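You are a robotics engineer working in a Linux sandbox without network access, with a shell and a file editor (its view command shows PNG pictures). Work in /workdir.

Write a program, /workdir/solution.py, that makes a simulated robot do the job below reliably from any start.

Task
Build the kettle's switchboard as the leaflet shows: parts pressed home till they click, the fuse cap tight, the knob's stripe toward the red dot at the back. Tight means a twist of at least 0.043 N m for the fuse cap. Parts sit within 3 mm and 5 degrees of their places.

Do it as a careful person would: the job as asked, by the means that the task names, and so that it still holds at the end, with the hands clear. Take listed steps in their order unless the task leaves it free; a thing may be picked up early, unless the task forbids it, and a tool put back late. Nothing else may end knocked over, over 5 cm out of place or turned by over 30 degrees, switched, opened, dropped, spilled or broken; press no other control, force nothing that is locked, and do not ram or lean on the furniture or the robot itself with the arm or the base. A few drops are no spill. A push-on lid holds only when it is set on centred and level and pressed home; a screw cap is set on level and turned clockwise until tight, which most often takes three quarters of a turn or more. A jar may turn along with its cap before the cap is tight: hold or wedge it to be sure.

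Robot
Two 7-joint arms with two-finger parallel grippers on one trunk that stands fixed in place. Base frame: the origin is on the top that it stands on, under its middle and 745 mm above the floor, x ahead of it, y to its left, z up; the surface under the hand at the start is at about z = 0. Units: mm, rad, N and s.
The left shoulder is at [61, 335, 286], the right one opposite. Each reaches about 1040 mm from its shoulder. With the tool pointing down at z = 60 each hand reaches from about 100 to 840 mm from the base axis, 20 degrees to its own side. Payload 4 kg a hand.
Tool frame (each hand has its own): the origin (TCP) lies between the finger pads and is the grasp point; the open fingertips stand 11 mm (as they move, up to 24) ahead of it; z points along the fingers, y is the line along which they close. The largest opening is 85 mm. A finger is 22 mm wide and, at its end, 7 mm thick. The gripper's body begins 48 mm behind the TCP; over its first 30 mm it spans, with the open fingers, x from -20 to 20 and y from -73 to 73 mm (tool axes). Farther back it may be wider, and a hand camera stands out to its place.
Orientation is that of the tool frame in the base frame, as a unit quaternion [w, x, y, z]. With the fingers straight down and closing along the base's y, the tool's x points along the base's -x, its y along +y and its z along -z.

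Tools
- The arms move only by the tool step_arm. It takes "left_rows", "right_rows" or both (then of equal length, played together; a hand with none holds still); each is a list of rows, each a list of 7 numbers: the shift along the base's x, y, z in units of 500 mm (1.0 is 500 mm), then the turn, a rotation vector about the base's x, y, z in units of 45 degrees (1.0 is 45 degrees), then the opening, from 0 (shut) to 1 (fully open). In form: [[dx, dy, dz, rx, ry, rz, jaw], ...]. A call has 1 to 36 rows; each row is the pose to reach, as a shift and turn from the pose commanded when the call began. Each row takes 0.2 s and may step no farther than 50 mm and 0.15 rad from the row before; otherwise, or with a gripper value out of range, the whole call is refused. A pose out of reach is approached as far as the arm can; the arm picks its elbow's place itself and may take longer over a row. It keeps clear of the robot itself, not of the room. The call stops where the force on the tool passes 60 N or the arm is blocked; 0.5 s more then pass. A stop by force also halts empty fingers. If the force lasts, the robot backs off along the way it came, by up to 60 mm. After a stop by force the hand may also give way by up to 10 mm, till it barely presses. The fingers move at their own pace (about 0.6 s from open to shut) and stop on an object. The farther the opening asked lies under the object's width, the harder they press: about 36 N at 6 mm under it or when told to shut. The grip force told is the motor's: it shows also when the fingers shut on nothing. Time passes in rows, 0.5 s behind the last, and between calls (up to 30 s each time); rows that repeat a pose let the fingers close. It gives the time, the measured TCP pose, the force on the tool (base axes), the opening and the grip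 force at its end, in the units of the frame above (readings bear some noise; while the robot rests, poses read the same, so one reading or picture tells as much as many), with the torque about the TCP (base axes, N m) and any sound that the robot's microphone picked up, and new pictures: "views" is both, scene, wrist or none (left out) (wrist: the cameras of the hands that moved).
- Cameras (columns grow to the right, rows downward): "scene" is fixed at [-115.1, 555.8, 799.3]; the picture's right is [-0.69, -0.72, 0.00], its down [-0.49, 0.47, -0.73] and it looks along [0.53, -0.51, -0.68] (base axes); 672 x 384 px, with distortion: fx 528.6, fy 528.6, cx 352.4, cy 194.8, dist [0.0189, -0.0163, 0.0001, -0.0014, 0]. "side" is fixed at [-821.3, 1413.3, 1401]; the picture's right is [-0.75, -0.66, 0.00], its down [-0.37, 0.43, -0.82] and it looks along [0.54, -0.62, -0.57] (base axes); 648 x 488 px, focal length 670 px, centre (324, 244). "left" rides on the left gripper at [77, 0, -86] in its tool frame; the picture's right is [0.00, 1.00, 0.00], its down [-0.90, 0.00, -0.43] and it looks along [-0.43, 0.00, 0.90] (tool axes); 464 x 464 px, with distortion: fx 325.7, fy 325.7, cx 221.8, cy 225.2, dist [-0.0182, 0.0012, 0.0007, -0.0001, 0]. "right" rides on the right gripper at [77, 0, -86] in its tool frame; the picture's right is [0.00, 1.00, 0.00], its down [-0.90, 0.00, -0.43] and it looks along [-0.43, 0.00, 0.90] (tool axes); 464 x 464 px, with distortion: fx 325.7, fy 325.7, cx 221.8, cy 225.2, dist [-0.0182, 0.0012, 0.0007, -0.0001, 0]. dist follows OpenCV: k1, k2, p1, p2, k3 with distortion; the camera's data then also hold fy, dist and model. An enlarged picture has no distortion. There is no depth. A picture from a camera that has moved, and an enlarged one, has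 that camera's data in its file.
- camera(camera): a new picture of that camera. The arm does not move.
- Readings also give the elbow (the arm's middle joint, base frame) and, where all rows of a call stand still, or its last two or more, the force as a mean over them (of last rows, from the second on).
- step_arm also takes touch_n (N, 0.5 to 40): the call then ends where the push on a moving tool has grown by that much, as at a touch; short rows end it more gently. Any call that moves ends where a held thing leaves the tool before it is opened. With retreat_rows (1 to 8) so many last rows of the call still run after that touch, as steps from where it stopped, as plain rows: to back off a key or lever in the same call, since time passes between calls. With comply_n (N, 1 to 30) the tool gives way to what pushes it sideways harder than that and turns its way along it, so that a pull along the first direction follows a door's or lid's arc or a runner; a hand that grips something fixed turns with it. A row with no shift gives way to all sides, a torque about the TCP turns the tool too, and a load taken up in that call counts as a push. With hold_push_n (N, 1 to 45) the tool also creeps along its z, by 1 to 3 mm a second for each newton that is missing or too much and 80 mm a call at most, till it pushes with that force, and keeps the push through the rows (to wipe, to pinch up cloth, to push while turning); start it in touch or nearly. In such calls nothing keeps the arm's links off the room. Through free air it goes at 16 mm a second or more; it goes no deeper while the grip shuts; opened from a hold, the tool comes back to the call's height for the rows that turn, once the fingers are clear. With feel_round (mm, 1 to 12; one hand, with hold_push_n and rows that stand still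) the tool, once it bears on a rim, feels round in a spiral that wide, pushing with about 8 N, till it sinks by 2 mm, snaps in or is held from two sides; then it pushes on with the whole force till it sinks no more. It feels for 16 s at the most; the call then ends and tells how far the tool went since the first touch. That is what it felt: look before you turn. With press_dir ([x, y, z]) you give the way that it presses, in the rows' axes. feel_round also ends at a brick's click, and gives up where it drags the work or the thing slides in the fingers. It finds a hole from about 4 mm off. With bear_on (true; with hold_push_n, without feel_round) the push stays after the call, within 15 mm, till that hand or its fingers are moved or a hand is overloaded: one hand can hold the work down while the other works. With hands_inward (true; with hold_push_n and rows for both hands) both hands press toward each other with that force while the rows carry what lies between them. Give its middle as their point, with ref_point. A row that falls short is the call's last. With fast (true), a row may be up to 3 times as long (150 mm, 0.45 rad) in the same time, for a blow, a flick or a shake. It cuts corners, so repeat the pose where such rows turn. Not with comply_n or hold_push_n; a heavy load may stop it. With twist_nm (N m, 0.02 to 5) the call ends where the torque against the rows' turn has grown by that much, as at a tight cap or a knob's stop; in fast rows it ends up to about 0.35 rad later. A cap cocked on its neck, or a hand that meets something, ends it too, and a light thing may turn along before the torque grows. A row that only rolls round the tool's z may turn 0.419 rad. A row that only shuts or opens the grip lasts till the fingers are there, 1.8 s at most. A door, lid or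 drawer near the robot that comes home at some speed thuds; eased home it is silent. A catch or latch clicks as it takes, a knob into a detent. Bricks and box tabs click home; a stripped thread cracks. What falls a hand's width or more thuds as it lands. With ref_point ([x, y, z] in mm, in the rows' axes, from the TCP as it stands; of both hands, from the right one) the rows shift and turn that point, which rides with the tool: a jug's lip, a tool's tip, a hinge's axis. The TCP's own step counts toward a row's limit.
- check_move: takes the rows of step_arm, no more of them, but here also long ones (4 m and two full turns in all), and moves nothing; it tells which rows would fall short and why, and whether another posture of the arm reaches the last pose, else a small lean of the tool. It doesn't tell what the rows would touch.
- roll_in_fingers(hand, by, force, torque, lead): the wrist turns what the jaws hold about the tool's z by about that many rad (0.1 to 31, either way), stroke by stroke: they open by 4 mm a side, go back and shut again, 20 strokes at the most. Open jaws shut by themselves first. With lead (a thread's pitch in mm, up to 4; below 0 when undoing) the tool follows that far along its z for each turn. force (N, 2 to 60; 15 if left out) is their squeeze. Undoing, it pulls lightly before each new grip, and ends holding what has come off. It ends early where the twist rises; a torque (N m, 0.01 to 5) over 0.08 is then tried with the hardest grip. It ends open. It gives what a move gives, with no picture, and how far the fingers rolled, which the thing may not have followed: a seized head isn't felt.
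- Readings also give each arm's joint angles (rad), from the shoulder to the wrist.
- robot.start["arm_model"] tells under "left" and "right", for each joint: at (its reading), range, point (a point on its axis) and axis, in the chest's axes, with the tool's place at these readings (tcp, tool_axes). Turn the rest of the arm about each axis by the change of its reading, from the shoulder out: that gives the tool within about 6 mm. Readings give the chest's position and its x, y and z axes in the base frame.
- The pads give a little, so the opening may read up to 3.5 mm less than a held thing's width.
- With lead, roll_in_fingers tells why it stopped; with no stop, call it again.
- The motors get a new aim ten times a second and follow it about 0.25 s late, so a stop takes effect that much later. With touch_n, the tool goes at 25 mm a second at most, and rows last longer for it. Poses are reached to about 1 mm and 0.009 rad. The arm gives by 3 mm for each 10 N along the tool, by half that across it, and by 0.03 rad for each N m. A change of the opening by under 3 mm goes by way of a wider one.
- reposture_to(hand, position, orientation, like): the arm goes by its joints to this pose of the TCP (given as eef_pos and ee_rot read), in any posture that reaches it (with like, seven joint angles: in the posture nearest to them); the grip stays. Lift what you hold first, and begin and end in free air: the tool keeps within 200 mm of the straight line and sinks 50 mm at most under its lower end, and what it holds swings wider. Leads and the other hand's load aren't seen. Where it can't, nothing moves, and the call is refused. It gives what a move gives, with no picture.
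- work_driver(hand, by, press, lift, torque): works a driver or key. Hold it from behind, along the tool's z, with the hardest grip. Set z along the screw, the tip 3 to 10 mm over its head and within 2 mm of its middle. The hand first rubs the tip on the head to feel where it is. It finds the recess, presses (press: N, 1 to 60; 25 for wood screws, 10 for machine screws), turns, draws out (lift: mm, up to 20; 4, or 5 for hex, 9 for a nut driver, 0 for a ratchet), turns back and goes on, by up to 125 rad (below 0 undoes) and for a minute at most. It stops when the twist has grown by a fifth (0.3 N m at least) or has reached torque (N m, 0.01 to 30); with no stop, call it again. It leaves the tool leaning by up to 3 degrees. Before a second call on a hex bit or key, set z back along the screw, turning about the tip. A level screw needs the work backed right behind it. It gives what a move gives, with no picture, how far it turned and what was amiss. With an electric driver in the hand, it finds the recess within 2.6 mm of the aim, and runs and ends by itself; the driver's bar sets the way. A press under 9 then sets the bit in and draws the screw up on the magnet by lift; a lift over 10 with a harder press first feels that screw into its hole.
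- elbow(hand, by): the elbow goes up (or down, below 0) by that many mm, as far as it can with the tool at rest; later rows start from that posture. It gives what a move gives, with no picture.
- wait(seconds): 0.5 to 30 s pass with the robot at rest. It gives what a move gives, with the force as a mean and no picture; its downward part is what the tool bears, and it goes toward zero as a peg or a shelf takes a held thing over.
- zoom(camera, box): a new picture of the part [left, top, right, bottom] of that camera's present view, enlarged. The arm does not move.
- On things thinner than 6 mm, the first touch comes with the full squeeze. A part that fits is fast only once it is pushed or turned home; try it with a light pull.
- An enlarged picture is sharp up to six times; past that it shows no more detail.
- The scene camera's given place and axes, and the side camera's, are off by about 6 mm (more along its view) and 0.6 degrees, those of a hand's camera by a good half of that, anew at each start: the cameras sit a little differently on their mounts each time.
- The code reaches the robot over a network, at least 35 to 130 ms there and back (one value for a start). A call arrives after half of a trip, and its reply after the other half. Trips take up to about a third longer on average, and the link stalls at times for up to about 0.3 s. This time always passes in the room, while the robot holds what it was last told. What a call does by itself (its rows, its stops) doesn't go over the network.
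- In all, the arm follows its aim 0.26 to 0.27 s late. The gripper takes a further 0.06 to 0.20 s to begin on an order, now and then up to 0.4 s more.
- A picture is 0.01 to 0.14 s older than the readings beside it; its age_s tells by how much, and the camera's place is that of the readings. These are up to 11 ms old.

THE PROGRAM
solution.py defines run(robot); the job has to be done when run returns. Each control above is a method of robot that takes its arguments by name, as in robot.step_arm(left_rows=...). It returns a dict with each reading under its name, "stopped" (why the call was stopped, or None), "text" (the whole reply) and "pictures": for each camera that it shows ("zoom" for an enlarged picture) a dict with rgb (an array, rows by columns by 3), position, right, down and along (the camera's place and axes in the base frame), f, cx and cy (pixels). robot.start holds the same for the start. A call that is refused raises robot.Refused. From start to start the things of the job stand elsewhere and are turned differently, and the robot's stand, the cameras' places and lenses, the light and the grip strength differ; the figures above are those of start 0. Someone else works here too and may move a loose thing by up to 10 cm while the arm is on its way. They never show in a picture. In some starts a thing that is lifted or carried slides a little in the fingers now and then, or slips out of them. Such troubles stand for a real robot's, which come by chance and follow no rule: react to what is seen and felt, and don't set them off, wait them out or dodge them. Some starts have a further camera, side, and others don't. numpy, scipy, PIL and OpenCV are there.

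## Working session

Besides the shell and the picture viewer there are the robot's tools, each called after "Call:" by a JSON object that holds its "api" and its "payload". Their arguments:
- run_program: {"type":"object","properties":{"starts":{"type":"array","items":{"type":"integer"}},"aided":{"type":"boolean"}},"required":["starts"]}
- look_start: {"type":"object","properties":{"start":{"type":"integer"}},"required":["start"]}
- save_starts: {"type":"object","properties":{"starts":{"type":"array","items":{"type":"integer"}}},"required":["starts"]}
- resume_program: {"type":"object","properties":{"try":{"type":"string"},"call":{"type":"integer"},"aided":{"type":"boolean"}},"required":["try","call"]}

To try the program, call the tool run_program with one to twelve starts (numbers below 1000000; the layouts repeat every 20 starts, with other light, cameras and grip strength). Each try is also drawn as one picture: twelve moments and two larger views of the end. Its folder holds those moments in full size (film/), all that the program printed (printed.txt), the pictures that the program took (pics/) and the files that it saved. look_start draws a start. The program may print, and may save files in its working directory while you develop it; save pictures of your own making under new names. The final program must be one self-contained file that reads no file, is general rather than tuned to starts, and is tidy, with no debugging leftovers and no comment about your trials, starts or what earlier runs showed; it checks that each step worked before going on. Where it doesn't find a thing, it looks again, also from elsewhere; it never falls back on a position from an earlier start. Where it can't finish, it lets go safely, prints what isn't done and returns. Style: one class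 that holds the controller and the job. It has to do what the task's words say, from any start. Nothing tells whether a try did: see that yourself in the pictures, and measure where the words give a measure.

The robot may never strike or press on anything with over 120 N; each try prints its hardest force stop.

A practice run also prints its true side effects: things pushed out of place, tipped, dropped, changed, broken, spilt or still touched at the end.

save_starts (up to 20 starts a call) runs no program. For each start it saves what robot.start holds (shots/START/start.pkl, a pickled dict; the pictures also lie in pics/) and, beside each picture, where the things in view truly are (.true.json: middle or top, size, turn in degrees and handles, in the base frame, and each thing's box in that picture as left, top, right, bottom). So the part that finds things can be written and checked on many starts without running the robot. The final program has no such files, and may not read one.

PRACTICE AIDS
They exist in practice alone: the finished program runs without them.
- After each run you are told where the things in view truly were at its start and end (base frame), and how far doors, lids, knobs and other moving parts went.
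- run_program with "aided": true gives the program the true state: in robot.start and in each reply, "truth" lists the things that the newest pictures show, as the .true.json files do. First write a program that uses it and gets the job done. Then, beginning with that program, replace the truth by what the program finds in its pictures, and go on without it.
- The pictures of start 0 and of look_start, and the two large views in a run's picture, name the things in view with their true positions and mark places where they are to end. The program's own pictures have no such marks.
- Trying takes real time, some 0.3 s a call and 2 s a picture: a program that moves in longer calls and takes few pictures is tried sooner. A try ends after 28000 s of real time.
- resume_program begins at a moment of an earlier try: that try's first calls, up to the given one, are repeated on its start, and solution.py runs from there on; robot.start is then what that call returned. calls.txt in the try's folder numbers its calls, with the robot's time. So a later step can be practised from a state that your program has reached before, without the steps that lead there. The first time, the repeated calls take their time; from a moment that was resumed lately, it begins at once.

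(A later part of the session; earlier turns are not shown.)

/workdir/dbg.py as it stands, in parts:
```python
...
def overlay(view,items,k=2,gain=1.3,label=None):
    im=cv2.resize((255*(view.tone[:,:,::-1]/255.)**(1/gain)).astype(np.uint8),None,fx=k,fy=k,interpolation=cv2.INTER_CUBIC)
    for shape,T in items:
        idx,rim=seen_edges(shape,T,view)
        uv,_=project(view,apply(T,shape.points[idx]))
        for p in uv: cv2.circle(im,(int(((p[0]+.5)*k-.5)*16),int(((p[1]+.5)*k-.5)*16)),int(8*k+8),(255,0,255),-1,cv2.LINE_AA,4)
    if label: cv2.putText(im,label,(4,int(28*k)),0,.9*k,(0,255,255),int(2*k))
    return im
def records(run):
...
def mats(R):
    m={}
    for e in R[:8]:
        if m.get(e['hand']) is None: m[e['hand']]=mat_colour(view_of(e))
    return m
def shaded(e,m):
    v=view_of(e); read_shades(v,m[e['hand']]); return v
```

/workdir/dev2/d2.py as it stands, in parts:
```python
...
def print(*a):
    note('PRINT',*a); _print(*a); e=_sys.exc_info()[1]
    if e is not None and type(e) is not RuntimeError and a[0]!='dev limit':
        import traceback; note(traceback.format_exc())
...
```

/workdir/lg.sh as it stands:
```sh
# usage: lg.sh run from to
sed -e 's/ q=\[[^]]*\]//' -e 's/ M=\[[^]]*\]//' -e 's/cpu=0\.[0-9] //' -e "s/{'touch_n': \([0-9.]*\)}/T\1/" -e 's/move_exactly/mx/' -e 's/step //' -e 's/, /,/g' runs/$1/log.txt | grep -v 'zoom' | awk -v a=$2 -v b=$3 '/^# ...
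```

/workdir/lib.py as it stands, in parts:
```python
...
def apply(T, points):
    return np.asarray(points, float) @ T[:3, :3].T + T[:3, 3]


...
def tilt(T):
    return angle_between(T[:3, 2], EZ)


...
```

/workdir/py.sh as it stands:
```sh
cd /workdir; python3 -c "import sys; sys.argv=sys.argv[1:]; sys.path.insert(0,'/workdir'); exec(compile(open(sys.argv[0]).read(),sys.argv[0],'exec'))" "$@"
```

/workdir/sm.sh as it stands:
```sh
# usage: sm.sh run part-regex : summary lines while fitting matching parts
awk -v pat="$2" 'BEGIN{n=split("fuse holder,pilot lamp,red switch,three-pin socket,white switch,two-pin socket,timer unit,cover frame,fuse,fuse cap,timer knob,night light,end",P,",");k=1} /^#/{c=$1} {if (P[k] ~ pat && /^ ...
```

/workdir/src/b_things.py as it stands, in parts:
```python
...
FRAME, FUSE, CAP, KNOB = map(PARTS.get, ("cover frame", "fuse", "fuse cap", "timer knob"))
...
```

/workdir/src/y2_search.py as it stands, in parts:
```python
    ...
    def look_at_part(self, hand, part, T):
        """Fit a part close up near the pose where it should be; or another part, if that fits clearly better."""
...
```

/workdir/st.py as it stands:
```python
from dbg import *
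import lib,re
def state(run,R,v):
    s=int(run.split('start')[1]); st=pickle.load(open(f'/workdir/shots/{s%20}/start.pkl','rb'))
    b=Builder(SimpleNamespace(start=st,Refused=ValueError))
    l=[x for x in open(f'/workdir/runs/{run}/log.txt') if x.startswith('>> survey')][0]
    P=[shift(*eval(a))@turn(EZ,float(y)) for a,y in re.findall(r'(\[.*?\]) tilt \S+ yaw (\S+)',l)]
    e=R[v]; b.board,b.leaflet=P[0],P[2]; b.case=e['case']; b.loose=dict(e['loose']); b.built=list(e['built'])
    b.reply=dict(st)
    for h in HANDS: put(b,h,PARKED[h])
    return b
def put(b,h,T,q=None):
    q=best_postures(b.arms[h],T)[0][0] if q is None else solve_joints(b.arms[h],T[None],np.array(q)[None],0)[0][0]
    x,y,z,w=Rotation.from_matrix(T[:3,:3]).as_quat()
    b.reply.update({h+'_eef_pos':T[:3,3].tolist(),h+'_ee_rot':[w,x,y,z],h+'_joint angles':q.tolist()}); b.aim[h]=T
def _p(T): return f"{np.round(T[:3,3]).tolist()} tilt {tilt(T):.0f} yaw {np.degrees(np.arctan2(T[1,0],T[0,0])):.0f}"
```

```bash
cd /workdir && sh sm.sh 043_start13 '^fuse$' 200 | grep -v "find_way" | sed -E 's/search fuse .*(fuse \[[^;]*);?.*/search \1/' | head -50; cat runs/0[23][0-9]_*/printed.txt runs/040*/printed.txt | grep "left the fingers" | sort | uniq -c
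```

```text
#338 plan fuse left cost 0.90 w 6 spare 18 grasp [0.0,0.0,46.32] r[-0.0,-0.0,-90.0] slant 0 seat [330.6,141.1,58.3] tilt 0.0 yaw -119.8
#340 fit_in_place fuse sup 0.74 col 0.35 [0.4,0.9,-0.0] tilt 0.0 yaw -0.1
#340 look_at_part fuse sup 0.74 col 0.35 [385.2,349.4,9.0] tilt 0.0 yaw -89.9 moved [0.9 0.1]
#345 DROP fuse [352.0,224.4,77.6] tilt 0.4 yaw -108.1
#348 PRINT Trouble with the fuse: it has left the fingers.
#352 fit_in_place fuse sup 0.04 col 0.35 [-0.9,-0.9,-0.0] tilt 0.0 yaw -0.0
#353 fit_in_place fuse sup 0.21 col 0.35 [0.8,-0.5,0.0] tilt 0.0 yaw -0.0
#357 fit_in_place fuse sup 0.63 col 0.35 [0.8,-0.6,0.0] tilt 0.0 yaw 0.0
#358 search fuse [329.1,140.9,52.3] tilt 0.0 y
#370 PRINT Trouble with the fuse: it does not go home.
#374 fit_in_place fuse sup 0.04 col 0.35 [-1.2,-1.1,0.0] tilt 0.0 yaw -0.0
#375 fit_in_place fuse sup 0.20 col 0.35 [1.0,0.4,0.0] tilt 0.0 yaw -0.0
#380 fit_in_place fuse sup 0.43 col 0.35 [0.4,-0.1,12.0] tilt 0.0 yaw -0.0
#382 search fuse [350.8,226.1,44.1] tilt 179.5
#382 plan fuse left cost 6.67 w 6 spare 18 grasp [-11.71,20.27,-5.91] r[-69.2,-119.8,-28.7] slant 45 rest [239.3,277.2,12.5] tilt 90.0 yaw -11.0
#385 look_at_part fuse sup 0.60 col 0.35 [352.5,226.1,44.0] tilt 177.3 yaw 143.3 moved [1.7 2.3]
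#389 PRINT Trouble with the fuse: the fingers did not close on it as they should.
#395 fit_in_place fuse sup 0.05 col 0.35 [-0.7,-0.8,-0.0] tilt 0.0 yaw -0.0
#400 fit_in_place fuse sup 0.11 col 0.35 [-0.6,0.1,-0.0] tilt 0.0 yaw 0.0
#405 find_on_case fuse sup 0.35 col 0.35 [307.0,-30.9,75.1] tilt 95.8 yaw -154.9
#408 fit_in_place fuse sup 0.09 col 0.35 [-0.7,-0.0,-0.0] tilt 0.0 yaw 0.0
#412 fit_in_place fuse sup 0.04 col 0.35 [-0.7,-1.2,-0.0] tilt 0.0 yaw -0.0
#431 search fuse [326.7,184.5,14.3] tilt 91.1 
#431 plan fuse none
#431 PRINT Trouble with the fuse: no hand can get at it.
#435 fit_in_place fuse sup 0.04 col 0.35 [-0.9,-1.1,0.0] tilt 0.0 yaw -0.0
#444 find_on_case fuse sup 0.35 col 0.35 [365.2,-12.4,66.7] tilt 87.2 yaw 57.7
#447 fit_in_place fuse sup 0.10 col 0.35 [-0.4,0.7,-0.0] tilt 0.0 yaw 0.0
#451 fit_in_place fuse sup 0.04 col 0.35 [-0.5,-1.0,0.0] tilt 0.0 yaw -0.0
#472 search fuse [327.0,185.2,12.8] tilt 90.4 
#472 plan fuse none
#472 PRINT Trouble with the fuse: no hand can get at it.
#476 fit_in_place fuse sup 0.06 col 0.35 [-0.2,-0.9,0.0] tilt 0.0 yaw 0.0
#485 find_on_case fuse sup 0.37 col 0.35 [365.6,-19.6,63.9] tilt 85.6 yaw 133.1
#488 fit_in_place fuse sup 0.24 col 0.35 [-1.3,0.4,-0.0] tilt 0.0 yaw 0.0
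#493 fit_in_place fuse sup 0.05 col 0.35 [-0.5,-1.6,-0.0] tilt 0.0 yaw -0.0
#519 fit_in_place fuse sup 0.12 col 0.35 [-0.2,2.0,-0.0] tilt 0.0 yaw -0.0
#524 fit_in_place fuse sup 0.11 col 0.35 [-1.0,0.3,0.0] tilt 0.0 yaw 0.0
#536 fit_in_place fuse sup 0.03 col 0.35 [-2.1,0.4,-0.0] tilt 0.0 yaw -0.0
#553 PRINT Trouble with the fuse: it is not to be seen.
#557 fit_in_place fuse sup 0.06 col 0.35 [-1.2,-0.6,0.0] tilt 0.0 yaw 0.0
#566 find_on_case fuse sup 0.38 col 0.35 [306.2,-71.4,71.3] tilt 77.0 yaw -93.8
#569 fit_in_place fuse sup 0.11 col 0.35 [-0.6,0.2,-0.0] tilt 0.0 yaw 0.0
#572 fit_in_place fuse sup 0.04 col 0.35 [-1.0,-1.2,0.0] tilt 0.0 yaw -0.0
#591 search fuse [326.1,185.0,11.9] tilt 89.6 
#591 plan fuse none
#591 PRINT Trouble with the fuse: no hand can get at it.
#595 fit_in_place fuse sup 0.04 col 0.35 [0.2,-1.8,-0.0] tilt 0.0 yaw -0.0
#603 find_on_case fuse sup 0.40 col 0.35 [307.5,-34.2,74.0] tilt 88.4 yaw 7.3
#606 fit_in_place fuse sup 0.21 col 0.35 [-0.7,0.5,-0.0] tilt 0.0 yaw 0.0
      6 Trouble with the cover frame: it has left the fingers.
      6 Trouble with the fuse cap: it has left the fingers.
      2 Trouble with the fuse holder: it has left the fingers.
      7 Trouble with the fuse: it has left the fingers.
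      4 Trouble with the night light: it has left the fingers.
      2 Trouble with the pilot lamp: it has left the fingers.
      3 Trouble with the red switch: it has left the fingers.
      4 Trouble with the three-pin socket: it has left the fingers.
      5 Trouble with the timer knob: it has left the fingers.
      3 Trouble with the timer unit: it has left the fingers.
      2 Trouble with the two-pin socket: it has left the fingers.
```

```bash
cd /workdir && cat > /tmp/g3.py <<'E'
from st import *
from st import _p
ims=[]
for run in ('043_start18','043_start13','043_start1','043_start15'):
  R=records(run); m=mats(R)
  for i,e in enumerate(R):
    if e['who']=='look_at_part' and e['size'] and abs(e['size']-85.5)<.1 and 'fuse' in e['loose'] and 'cover frame' in e['built']:
        b=state(run,R,i); v=shaded(e,m); t=[t for t in e['truth'] if t['name']=='fuse']
        if not t: continue
        t=t[0]
        b.look=lambda *a,**k: v; b.sight_case=lambda v:True
        f=b.look_at_part(e['hand'],FUSE,e['loose']['fuse'])
        print(run,e['n'],f"sup {f.support:.2f}",apply(f.T,FUSE.shape.middle).round(1),round(tilt(f.T)),'prior',apply(e['loose']['fuse'],FUSE.shape.middle).round(1),round(tilt(e['loose']['fuse'])),'| true',t['centre'],t.get('tilt'),t['foot_top_z'])
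        ims.append(cv2.resize(overlay(v,[(FUSE.shape,f.T)],1,label=str(e['n'])),(300,300)))
  del R
ims+=[ims[0]*0]*(-len(ims)%6)
cv2.imwrite('/tmp/o.png',np.vstack([np.hstack(ims[i:i+6]) for i in range(0,len(ims),6)]))
E
sh py.sh /tmp/g3.py
```

```text
043_start18 403 sup 0.72 [384.4 249.9  26.5] 0 prior [386.5 251.4  26.5] 0 | true [385.0, 250.0, 27.0] 0 [9.0, 44.0]
043_start18 427 sup 0.84 [338.5  89.6  21.8] 122 prior [338.4  88.6  21.8] 124 | true [338.0, 88.0, 21.0] 56 [9.0, 34.0]
043_start18 448 sup 0.81 [334.   88.3  20.2] 59 prior [334.4  90.6  20.1] 60 | true [334.0, 90.0, 21.0] 58 [8.0, 33.0]
043_start18 461 sup 0.68 [297.2 164.9  11.8] 87 prior [296.4 163.9  11.8] 90 | true [297.0, 164.0, 12.0] 90 [8.0, 16.0]
043_start18 480 sup 0.66 [301.4 157.2  17. ] 73 prior [303.5 159.3  18.7] 72 | true [302.0, 158.0, 12.0] 90 [8.0, 17.0]
043_start18 502 sup 0.64 [303.2 158.6  20.6] 63 prior [303.1 157.4  20.6] 66 | true [302.0, 157.0, 12.0] 90 [8.0, 16.0]
043_start18 522 sup 0.54 [303.1 158.6  15.9] 111 prior [304.  158.5  19.1] 111 | true [302.0, 157.0, 12.0] 90 [8.0, 16.0]
043_start18 536 sup 0.68 [303.2 158.5  20. ] 100 prior [303.  157.4  20. ] 107 | true [302.0, 157.0, 12.0] 90 [8.0, 16.0]
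043_start18 553 sup 0.60 [300.6 156.5  18.2] 104 prior [303.4 157.6  18.2] 107 | true [302.0, 157.0, 12.0] 90 [8.0, 16.0]
043_start18 571 sup 0.56 [303.2 153.4  18.6] 104 prior [305.8 153.6  18.6] 106 | true [305.0, 154.0, 12.0] 90 [8.0, 16.0]
043_start18 587 sup 0.69 [310.9 156.5  15.7] 88 prior [307.1 155.2  15.7] 86 | true [305.0, 153.0, 12.0] 90 [8.0, 16.0]
043_start18 605 sup 0.70 [305.4 152.6  19.3] 101 prior [304.7 152.9  19.3] 107 | true [304.0, 153.0, 12.0] 90 [8.0, 16.0]
043_start13 340 sup 0.74 [385.2 349.4  26.5] 0 prior [384.8 350.2  26.5] 0 | true [385.0, 350.0, 27.0] 0 [9.0, 44.0]
043_start13 385 sup 0.60 [351.7 225.7  26.6] 177 prior [350.7 226.   26.6] 179 | true [352.0, 225.0, 27.0] 0 [9.0, 44.0]
043_start1 355 sup 0.75 [435.1 300.3  26.5] 0 prior [434.6 300.2  26.5] 0 | true [435.0, 300.0, 27.0] 0 [9.0, 44.0]
043_start1 412 sup 0.62 [403.9 174.1  26.6] 179 prior [403.1 174.1  26.6] 179 | true [403.0, 175.0, 27.0] 0 [9.0, 44.0]
043_start1 427 sup 0.76 [247.7 175.1  26.5] 180 prior [247.7 175.5  26.5] 180 | true [247.0, 175.0, 27.0] 0 [9.0, 44.0]
043_start1 445 sup 0.81 [248.3 272.4  12.6] 89 prior [248.1 272.   12.7] 90 | true [248.0, 272.0, 12.0] 90 [8.0, 16.0]
043_start1 462 sup 0.68 [250.9 271.8  15.2] 75 prior [250.5 271.9  15.2] 79 | true [251.0, 272.0, 12.0] 90 [9.0, 16.0]
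043_start1 486 sup 0.76 [248.4 273.1  12.2] 90 prior [247.1 272.9  12.2] 90 | true [248.0, 273.0, 12.0] 90 [8.0, 17.0]
043_start15 418 sup 0.67 [435.2 299.6  26.5] 0 prior [435.1 299.7  26.5] 0 | true [435.0, 300.0, 27.0] 0 [9.0, 44.0]
043_start15 438 sup 0.59 [387.3 150.6  23.8] 34 prior [384.4 145.   22.7] 47 | true [384.0, 145.0, 19.0] 64 [8.0, 31.0]
043_start15 440 sup 0.63 [389.4 153.5  23.8] 33 prior [387.3 150.6  23.8] 34 | true [384.0, 145.0, 19.0] 64 [8.0, 31.0]
043_start15 456 sup 0.78 [384.2 144.8  18.2] 64 prior [383.8 144.8  18.2] 63 | true [384.0, 145.0, 19.0] 64 [8.0, 31.0]
043_start15 469 sup 0.73 [344.2 212.2  11.1] 90 prior [345.4 212.3  11.1] 90 | true [344.0, 213.0, 12.0] 90 [8.0, 16.0]
043_start15 481 sup 0.71 [332.2 210.9  11.5] 87 prior [332.5 212.3  11.5] 90 | true [333.0, 213.0, 12.0] 90 [8.0, 16.0]
```

View /tmp/o.png

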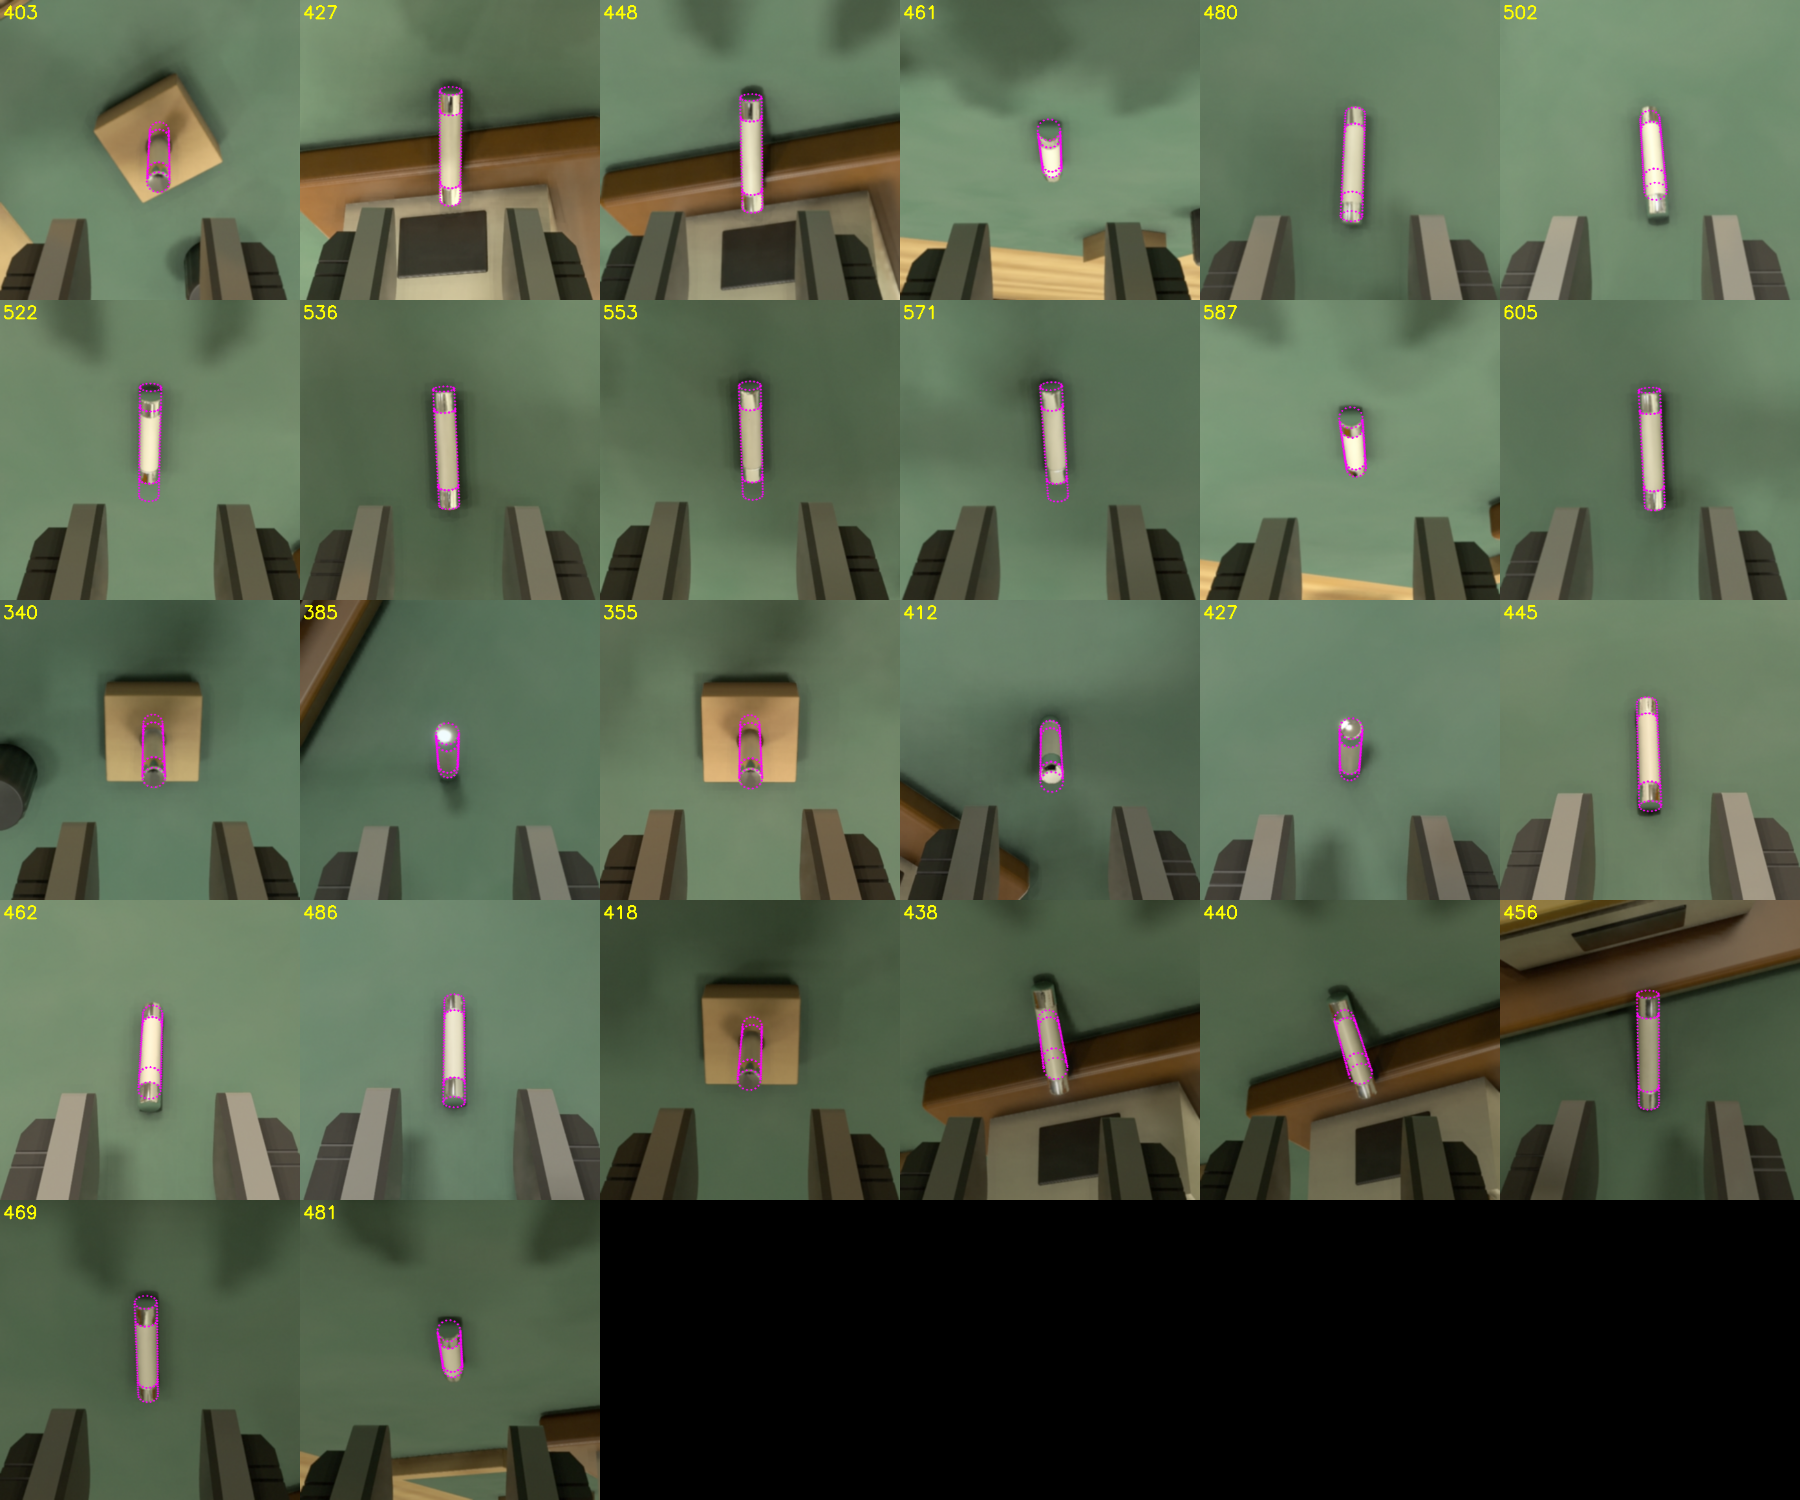

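```bash
cd /workdir && sh lg.sh 043_start18 427 431 170 | grep -v "^>>"; sh lg.sh 043_start18 448 465 170 | grep -v "^>>"; sh lg.sh 043_start13 385 389 170 | grep -v "^>>"; sh sm.sh 043_start1 '^fuse$' 170 | grep "plan\|PRINT\|look_at";  sh lg.sh 043_start1 412 416 170 | grep -v "^>>"; grep -h -A1 "w=[0-9]\.[0-9] " runs/04[0-3]*/log.txt | grep "<grip" | grep -o "w=[0-9]\.[0-9] " | sort | uniq -c | tr '\n' ' '
```

```text
#428 t=645.9 right 2 _dropping<pick  p=[345.1,115.2,64.4] F=[0.4,0.0,-0.2] w=23.5  e=[0.3,-0.4,-0.0]
#429 t=648.9 right 12 _dropping<feel_way T6 p=[342.2,102.3,40.6] F=[0.2,-1.0,-0.2] w=23.5  e=[0.8,0.7,-0.9]
#430 t=650.1 right 1 _dropping<grip  p=[342.6,103.3,42.6] F=[0.1,2.5,3.7] w=0.0  e=[1.0,1.5,1.3]
#431 t=651.2 right 1 _dropping<grip  p=[342.8,101.9,40.5] F=[-0.7,0.5,0.1] w=24.1  e=[1.2,0.1,-0.8]
PRINT Trouble with the fuse: the fingers did not close on it as they should.
#449 t=682.4 left 2 _dropping<pick  p=[341.0,113.7,64.0] F=[-0.2,-0.6,-0.2] w=23.9  e=[-0.6,0.3,0.9]
#450 t=685.5 left 12 _dropping<feel_way T6 p=[338.5,100.5,40.7] F=[-1.2,2.7,2.5] w=23.9  e=[1.0,0.5,0.6]
#451 t=686.7 left 1 _dropping<grip  p=[338.0,100.1,40.2] F=[0.1,1.1,1.0] w=6.3  e=[0.5,0.1,0.1]
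#452 t=688.1 left 4 _dropping<pick  p=[336.7,99.8,69.7] F=[-1.1,-0.4,0.2] w=6.3  e=[-0.8,-0.2,-0.4]
#453 t=690.2 left 7 _dropping<steer  p=[296.9,163.8,70.8] F=[-1.1,0.2,-0.3] w=6.3  e=[0.7,-0.3,-0.4]
#455 t=691.6 left 2 _dropping<put_down  p=[296.5,164.4,56.4] F=[0.3,0.0,-0.5] w=6.3  e=[-0.2,-0.0,0.2]
#456 t=694.4 left 11 _dropping<feel_way T4 p=[297.0,164.2,35.4] F=[0.5,-1.4,-0.6] w=6.3  e=[0.3,-0.2,0.7]
#457 t=695.4 left 1 _dropping<grip  p=[296.7,164.1,35.4] F=[-0.1,0.6,-0.2] w=12.8  e=[-0.1,-0.3,0.5]
#458 t=696.9 left 4 _dropping<back_off  p=[296.3,164.4,79.4] F=[0.4,-0.4,-0.3] w=12.8  e=[-0.3,0.1,-0.5]
#459 t=704.7 cpu=3.2 left 20 _dropping<steer  p=[256.6,141.6,69.2] F=[-0.4,0.0,0.2] w=23.9  e=[0.6,0.0,0.2]
#460 t=706.1 left 4 _dropping<steer  p=[248.1,137.0,67.4] F=[-0.3,-0.1,0.2] w=23.9  e=[0.2,-0.0,0.6]
#462 t=707.3 left 2 _dropping<pick  p=[262.3,146.0,55.4] F=[0.1,0.2,0.2] w=23.9  e=[0.5,0.8,-0.8]
#463 t=710.3 left 12 _dropping<feel_way T6 p=[277.9,153.7,36.5] F=[-0.3,-0.4,-0.4] w=23.9  e=[0.2,-0.4,0.3]
#464 t=711.4 left 1 _dropping<grip  p=[278.1,154.0,39.6] F=[-1.7,-0.2,8.1] w=0.0  e=[0.4,0.0,3.3]
#465 t=712.8 left 1 _dropping<grip  p=[278.1,154.0,39.9] F=[-0.5,-0.2,0.0] w=24.2  e=[0.4,0.0,3.6]
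PRINT Trouble with the fuse: the fingers did not close on it as they should.
#386 t=628.2 left 2 _dropping<pick  p=[391.2,243.6,67.0] F=[0.3,0.0,0.7] w=24.1  e=[-1.2,-0.0,0.0]
#387 t=631.3 left 12 _dropping<feel_way T6 p=[374.2,235.9,48.7] F=[0.1,-0.7,0.8] w=24.1  e=[0.1,0.3,-0.1]
#388 t=632.6 left 1 _dropping<grip  p=[374.2,235.9,48.6] F=[-0.2,0.2,0.5] w=0.0  e=[0.0,0.2,-0.2]
#389 t=633.8 left 1 _dropping<grip  p=[374.2,235.9,48.6] F=[-0.2,0.4,0.6] w=23.8  e=[0.0,0.2,-0.2]
PRINT Trouble with the fuse: the fingers did not close on it as they should.
#352 plan fuse left cost 0.99 w 6 spare 18 grasp [0.0,0.0,46.32] r[-0.0,-0.0,-90.0] slant 0 seat [380.7,91.1,58.3] tilt 0.0 yaw -119.9
#355 look_at_part fuse sup 0.75 col 0.35 [435.1,300.3,9.0] tilt 0.0 yaw -89.9 moved [0.5 0. ]
#363 PRINT Trouble with the fuse: it has left the fingers.
#410 plan fuse right cost 9.07 w 6 spare 18 grasp [-0.0,-0.0,-5.32] r[90.0,-155.9,0.0] slant 1 rest [248.0,176.0,44.6] tilt 180.0 yaw 180.0
#412 look_at_part fuse sup 0.62 col 0.35 [404.0,173.8,44.1] tilt 179.1 yaw -172.0 moved [0.8 0.2]
#422 plan fuse right cost 6.35 w 6 spare 18 grasp [-0.0,-22.35,-4.85] r[100.8,-100.8,41.8] slant 45 rest [248.1,254.5,12.6] tilt 90.0 yaw 0.4
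#427 look_at_part fuse sup 0.76 col 0.35 [247.7,175.1,44.0] tilt 179.9 yaw -179.5 moved [0.5 0.3]
#438 plan fuse left cost 4.68 w 6 spare 18 grasp [0.09,-19.96,38.07] r[23.6,-23.5,88.0] slant 60 seat [378.7,90.5,58.3] tilt 0.0 yaw -179.6
#445 look_at_part fuse sup 0.81 col 0.35 [248.8,254.9,12.2] tilt 88.6 yaw 1.5 moved [0.9 2.3]
#449 PRINT Trouble with the fuse: the fingers did not close on it as they should.
#459 plan fuse left cost 3.24 w 6 spare 18 grasp [13.76,3.65,43.59] r[-21.6,-2.8,-163.8] slant 64 seat [378.7,90.5,58.3] tilt 0.0 yaw 0.4
#462 look_at_part fuse sup 0.68 col 0.35 [254.0,288.4,10.6] tilt 74.6 yaw 38.0 moved [1.6 4.8]
#466 PRINT Trouble with the fuse: the fingers did not close on it as they should.
#481 plan fuse right cost 4.96 w 6 spare 18 grasp [20.59,-2.25,39.37] r[45.0,-2.5,168.0] slant 60 seat [378.7,90.5,58.3] tilt 0.0 yaw -179.6
#486 look_at_part fuse sup 0.76 col 0.35 [251.8,290.3,12.1] tilt 89.7 yaw 167.1 moved [1.3 3.9]
#413 t=637.6 right 2 _dropping<pick  p=[404.1,173.6,76.3] F=[0.2,0.2,0.5] w=24.1  e=[-0.2,0.2,-0.1]
#414 t=640.7 right 12 _dropping<feel_way T6 p=[403.6,173.2,49.2] F=[0.0,0.0,-0.4] w=24.1  e=[-0.5,-0.5,-0.2]
#415 t=641.9 right 1 _dropping<grip  p=[404.0,173.2,49.2] F=[0.3,0.4,-0.2] w=6.2  e=[0.0,-0.4,-0.2]
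#416 t=643.4 right 4 _dropping<pick  p=[403.4,175.1,79.3] F=[0.5,-0.3,-0.6] w=6.2  e=[-0.6,1.5,-0.1]
     14 w=0.0        4 w=0.1        1 w=0.2        1 w=5.8        3 w=6.0        6 w=6.2        4 w=6.3        8 w=6.4        7 w=6.5        5 w=6.6        1 w=6.7        1 w=9.5        2 w=9.6        1 w=9.9  
```

```bash
cd /workdir && sed -n 1,110p src/d_arm.py
```

```text
# ---------------------------------------------------------------- arm kinematics

HANDS = ("left", "right")
DOWN = pose(np.diag([-1.0, 1.0, -1.0]))
CAMERA_PLACE = np.array([77.0, 0.0, -86.0])
CAMERA_IN_TOOL = pose(np.array([[0, 1, 0], [-0.9027, 0, -0.4303], [-0.4303, 0, 0.9027]]).T, CAMERA_PLACE)
ELBOW_UP = np.array([0.0, 0.5, 0.0, 1.7, 0.0, 0.9, 0.0])
ELBOW_DOUBT = 150.0  # mm that the elbow may stray from the way foreseen, for each rad that the joints turn


def other_hand(hand):
    return HANDS[1 - HANDS.index(hand)]


def make_arm(model, chest):
    return SimpleNamespace(at=np.array(model["at"]), limits=np.array(model["range"]).T,
                           points=apply(chest, model["point"]), axes=unit(np.array(model["axis"]) @ chest[:3, :3].T),
                           tool=chest @ pose(np.array(model["tool_axes"]).T, model["tcp"]))


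def forward(arm, Q):
    """Joint places, joint axes and tool poses for rows of joint angles."""
    R, t = np.tile(np.eye(3), (len(Q), 1, 1)), np.zeros((len(Q), 3))
    places, axes = [], []
    for point, axis, angle in zip(arm.points, arm.axes, (Q - arm.at).T):
        places.append(R @ point + t)
        axes.append(R @ axis)
        K = np.cross(np.eye(3), axis)
        R = R @ (np.eye(3) + np.sin(angle)[:, None, None] * K + (1 - np.cos(angle))[:, None, None] * (K @ K))
        t = places[-1] - R @ point
    tools = np.tile(np.eye(4), (len(Q), 1, 1))
    tools[:, :3, :3], tools[:, :3, 3] = R @ arm.tool[:3, :3], R @ arm.tool[:3, 3] + t
    return np.stack(places, 1), np.stack(axes, 1), tools


def discomfort(arm, Q):
    """A cost, with its slope, for joints near their ends and for an elbow that leans aside."""
    room = np.array([0.5, 0.4, 0.5, 0.12, 0.5, 0.35, 0.5])
    over = (np.maximum(0, Q - arm.limits[1] + room) - np.maximum(0, arm.limits[0] + room - Q)) / room
    lean = np.array([0.02, 0, 0.3, 0, 0.03, 0, 0.02])
    return (over ** 2 + lean * Q ** 2).sum(1), 2 * (over / room + lean * Q)


def solve_joints(arm, targets, Q, easing=26):
    """Joint angles for the tool poses, found from Q and eased for so many rounds, and which poses were reached."""
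    Q = np.array(Q, float)
    for left in range(easing + 4, -1, -1):
        places, axes, tools = forward(arm, Q)
        error = np.c_[(targets[:, :3, 3] - tools[:, :3, 3]) / 300,
                      Rotation.from_matrix(targets[:, :3, :3] @ tools[:, :3, :3].transpose(0, 2, 1)).as_rotvec()]
        if not left:
            return Q, np.linalg.norm(error, axis=1) < 0.006
        J = np.concatenate([np.cross(axes, tools[:, None, :3, 3] - places) / 300, axes], 2)
        back = J @ np.linalg.inv(J.transpose(0, 2, 1) @ J + 1e-3 * np.eye(6))
        ease = -np.clip(0.15 * discomfort(arm, Q)[1], -0.25, 0.25) * (left > 4)
        step = ease + np.einsum("nij,nj->ni", back, error - np.einsum("nij,ni->nj", J, ease))
        step /= np.maximum(1, np.abs(step).max(1, keepdims=True) / 0.5)
        Q = np.clip(Q + step, arm.limits[0] + 0.02, arm.limits[1] - 0.02)


def seed_postures(arm, target):
    """Elbow-up postures that face the target's wrist, with several twists of elbow and wrist."""
    reach = target[:3, 3] - 300 * target[:3, 2] - arm.points[1]
    facing = np.arctan2(reach[1], reach[0]) * np.sign(arm.axes[0, 2])
    changes = (0, 0, 0), (0, 0, -1.7), (0.7, 1.3, 0), (-0.7, -1.3, 0), (0, 1.3, -1.7), (0, -1.3, -1.7)
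    seeds = [ELBOW_UP + (facing + swing, 0, swing * 1.3, 0, wrist, bend, roll)
             for swing, wrist, bend in changes for roll in (-1.6, 1.6)]
    return np.clip(seeds, *arm.limits)


def best_postures(arm, target):
    """The postures that reach a tool pose, the easiest first, each with its cost; a straight wrist costs more."""
    seeds = seed_postures(arm, target)
    Q, reached = solve_joints(arm, np.tile(target, (len(seeds), 1, 1)), seeds)
    costs, found = discomfort(arm, Q)[0] + np.maximum(0, 0.35 - np.abs(Q[:, 5])), []
    for i in np.argsort(costs):
        if reached[i] and all(np.abs(Q[i] - posture).max() > 0.3 for posture, _ in found):
            found.append((Q[i], costs[i]))
    return found


def glide(A, B, roll_turns=0, stride=45.0):
    """Tool poses from A to B, a row apart: the tool leans over directly and rolls about itself on the way."""
    lean = np.cross(A[:3, 2], B[:3, 2])
    lean = unit(lean) * np.radians(angle_between(A[:3, 2], B[:3, 2]))
    rest = (twist([*lean, 0, 0, 0]) @ A)[:3, :3].T @ B[:3, :3]
    roll = np.arctan2(rest[1, 0], rest[0, 0]) + 2 * np.pi * roll_turns
    way = B[:3, 3] - A[:3, 3]
    count = int(max(np.linalg.norm(way) / stride, np.hypot(np.linalg.norm(lean), roll) / 0.14)) + 1
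    return [pose((twist([*lean * t, 0, 0, 0]) @ A @ turn(EZ, np.degrees(roll) * t))[:3, :3], A[:3, 3] + way * t)
            for t in np.arange(1, count + 1) / count]


def through(poses, roll_turns=0, stride=45.0):
    """Rows along the poses; the extra turns are made on the leg that turns most."""
    legs = [(A, B) for A, B in zip(poses, poses[1:]) if max(gap(A, B)) > 0.01] or [(poses[0], poses[-1])]
    widest = np.argmax([gap(A, B)[1] for A, B in legs])
    return [T for i, (A, B) in enumerate(legs) for T in glide(A, B, roll_turns * (i == widest), stride)]


def track(arm, path, q):
    """The joint angles along a path of rows from the posture q, moved the least; None where the arm cannot follow."""
    Q = [q]
    for T in path:
        found, reached = solve_joints(arm, T[None], Q[-1][None], easing=0)
        if not reached[0] or np.abs(found[0] - Q[-1]).max() > 0.6:
            return None
        Q.append(found[0])
    return np.array(Q[1:])
```

```bash
cd /workdir && sed -n 110,215p src/d_arm.py; grep -n "def spun_like" -A8 src/*.py
```

```text
def alike(arm, first, second):
    """Whether two postures hold the elbow and the wrist in much the same way."""
    elbows = forward(arm, np.array([first, second]))[0][:, 3]
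    return np.linalg.norm(elbows[0] - elbows[1]) < 160 and np.abs(first - second)[4:].max() < 1.2


def bend(posture):
    """To which side the wrist is bent. A swing of the joints with a thing in the hand has to keep to one side."""
    return posture[..., 5] > 0


def short_swings(arm, first, last):
    """Postures on the way to the last, so close together that the tool goes about straight from one to the next."""
    places = forward(arm, np.linspace(first, last, 20))[2][:, :3, 3]
    stray = np.linalg.norm(places - np.linspace(places[0], places[-1], 20), axis=1).max()
    if stray < 130 and places[:, 2].min() > places[[0, -1], 2].min() - 30 and abs(first - last)[4] < 2:
        return [last]
    return short_swings(arm, first, (first + last) / 2) + short_swings(arm, (first + last) / 2, last)


def raised(T, level):
    return shift(z=max(0.0, level - T[2, 3])) @ T


def drawn_off(arm, T, posture):
    """The pose from which a tool rises freely: back along its fingers, or outward where the elbow is folded up."""
    outward = unit((T[:3, 3] - 300 * T[:3, 2] - arm.points[1]) * (1, 1, 0))
    return shift(*70 * outward) @ T if posture[3] > 2.3 else T @ shift(z=-70)


def detour(A, B):
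    """A pose half way between two, drawn in to where the arms have most room."""
    path = glide(A, B, stride=10)
    T = path[len(path) // 2].copy()
    T[0, 3] = 330
    return T


def upright_tool(x, y, z, yaw=180.0, lean=0.0):
    return shift(x, y, z) @ turn(EZ, yaw) @ turn(EY, lean) @ DOWN


def camera_over(x, y, z, yaw=180.0, lean=0.0):
    """The tool pose that puts its camera at this place."""
    return upright_tool(x, y, z, yaw, lean) @ shift(*-CAMERA_PLACE)


PARKED = {"left": upright_tool(290, 540, 320), "right": upright_tool(290, -540, 320)}
STATIONS = [(hand, camera_over(x, side * y - 20, 430, lean=lean)) for hand, side in zip(HANDS, (1, -1))
            for x, y, lean in ((430, 400, 25), (430, 140, 25), (300, 140, 0), (300, 400, 0))]
FURTHER_STATIONS = [(hand, camera_over(x, side * y - 20, 400, 180 + side * yaw, lean))
                    for hand, side in zip(HANDS, (1, -1))
                    for x, y, yaw, lean in ((500, 480, 0, 35), (480, 280, -50, 25), (380, 0, -70, 15), (230, 0, 0, 20),
                                            (260, 230, 0, 10), (250, 560, 0, 15))]


# ---------------------------------------------------------------- the robot as spheres (x, y, z, radius) among solids

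def tip_depth(opening):
    return float(np.interp(opening, (0, 10, 25, 40, 50, 60, 70, 85), (24.2, 24.4, 23.9, 22.5, 21, 18.9, 16.4, 11)))


def chain(a, b, radius, count):
    return np.c_[np.linspace(a, b, count), np.full(count, float(radius))]


PALM = np.array([(0, -18, -70, 21), (0, 18, -70, 21), (0, -26, -88, 22), (0, 26, -88, 22), (-20, 0, -106, 22),
                 (20, 0, -106, 22), (0, 0, -118, 41), (0, 0, -150, 43), (0, 0, -190, 46), (0, 0, -230, 46),
                 (0, 0, -270, 50), (0, 0, -305, 55), (-46, -10, -98, 16), (-46, 10, -98, 16), (-46, -10, -118, 16),
                 (-46, 10, -118, 16), (83, 0, -102, 24), (55, 0, -116, 12), (62, -25, -160, 24), (62, 25, -160, 24)],
                float)
MAST = np.vstack([chain((0, 0, 15), (0, 0, 75), 47, 3), chain((55, 0, 105), (-100, 0, 105), 32, 6),
                  chain((0, 0, 130), (-170, 0, 780), 24, 18), [(-140, 0, 880, 90)]])


def hand_spheres(opening):
    y, z = opening / 2, tip_depth(opening)
    crank = 0.8 * (1 - opening / 85) - 0.12
    knuckle = np.array([0, y + 25.7, z - 51])
    link = np.array([0, 30.6 + 31.7 * np.cos(crank), -83.5 + 31.7 * np.sin(crank)])
    finger = [chain((x, y + 3.3, z - 3.3), (x, y + 3.3, z - 34), 3.3, 6) for x in (-7.7, 0, 7.7)]
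    finger += [chain((x, y + 1, z - 1), (x, y + 5.6, z - 1), 1, 2) for x in (-10, 10)]
    finger += [chain((x, y + 8, z - 10), (x, y + 8, z - 34), 4.5, 4) for x in (-3.5, 3.5)]
    for x in (-8, 8):
        finger += [chain((x, y + 8, z - 43), knuckle + (x, 0, 0), 7, 3),
                   chain(knuckle + (x, 0, -8), link + (x, 0, 0), 8, 5),
                   chain((1.5 * x, y + 7, z - 46), (1.5 * x, 13, -77), 7.5, 4)[:3]]
    finger = np.vstack(finger)
    return np.vstack([finger, finger * (1, -1, 1, 1), PALM])


def carried(tools, spheres):
    """The spheres as each of the poses carries them."""
    tools = np.asarray(tools)
    centres = spheres[:, :3] @ np.swapaxes(tools[..., :3, :3], -1, -2) + tools[..., None, :3, 3]
    return np.concatenate([centres, np.broadcast_to(spheres[:, 3:], centres.shape[:-1] + (1,))], -1)


def link_spheres(arm, Q):
    """Upper arm and forearm for rows of joint angles."""
    places = forward(arm, np.atleast_2d(Q))[0]
    centres = np.concatenate([np.linspace(places[:, 1], places[:, 3], 8, axis=1),
                              np.linspace(places[:, 3], places[:, 5], 6, axis=1)[:, 1:]], 1)
    radii = np.array([60, 58, 54, 52, 50, 50, 56, 60, 54, 48, 46, 46, 52.0])
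src/a_geom.py:84:def spun_like(T, other):
src/a_geom.py-85-    """A pose turned about its own z till it is most like the other."""
src/a_geom.py-86-    R = T[:3, :3].T @ other[:3, :3]
src/a_geom.py-87-    return T @ turn(EZ, np.degrees(np.arctan2(R[1, 0] - R[0, 1], R[0, 0] + R[1, 1])))
src/a_geom.py-88-
src/a_geom.py-89-
src/a_geom.py-90-def beside(A, B):
src/a_geom.py-91-    """How far two poses lie apart, seen from above."""
src/a_geom.py-92-    return float(np.linalg.norm((A - B)[:2, 3]))
```

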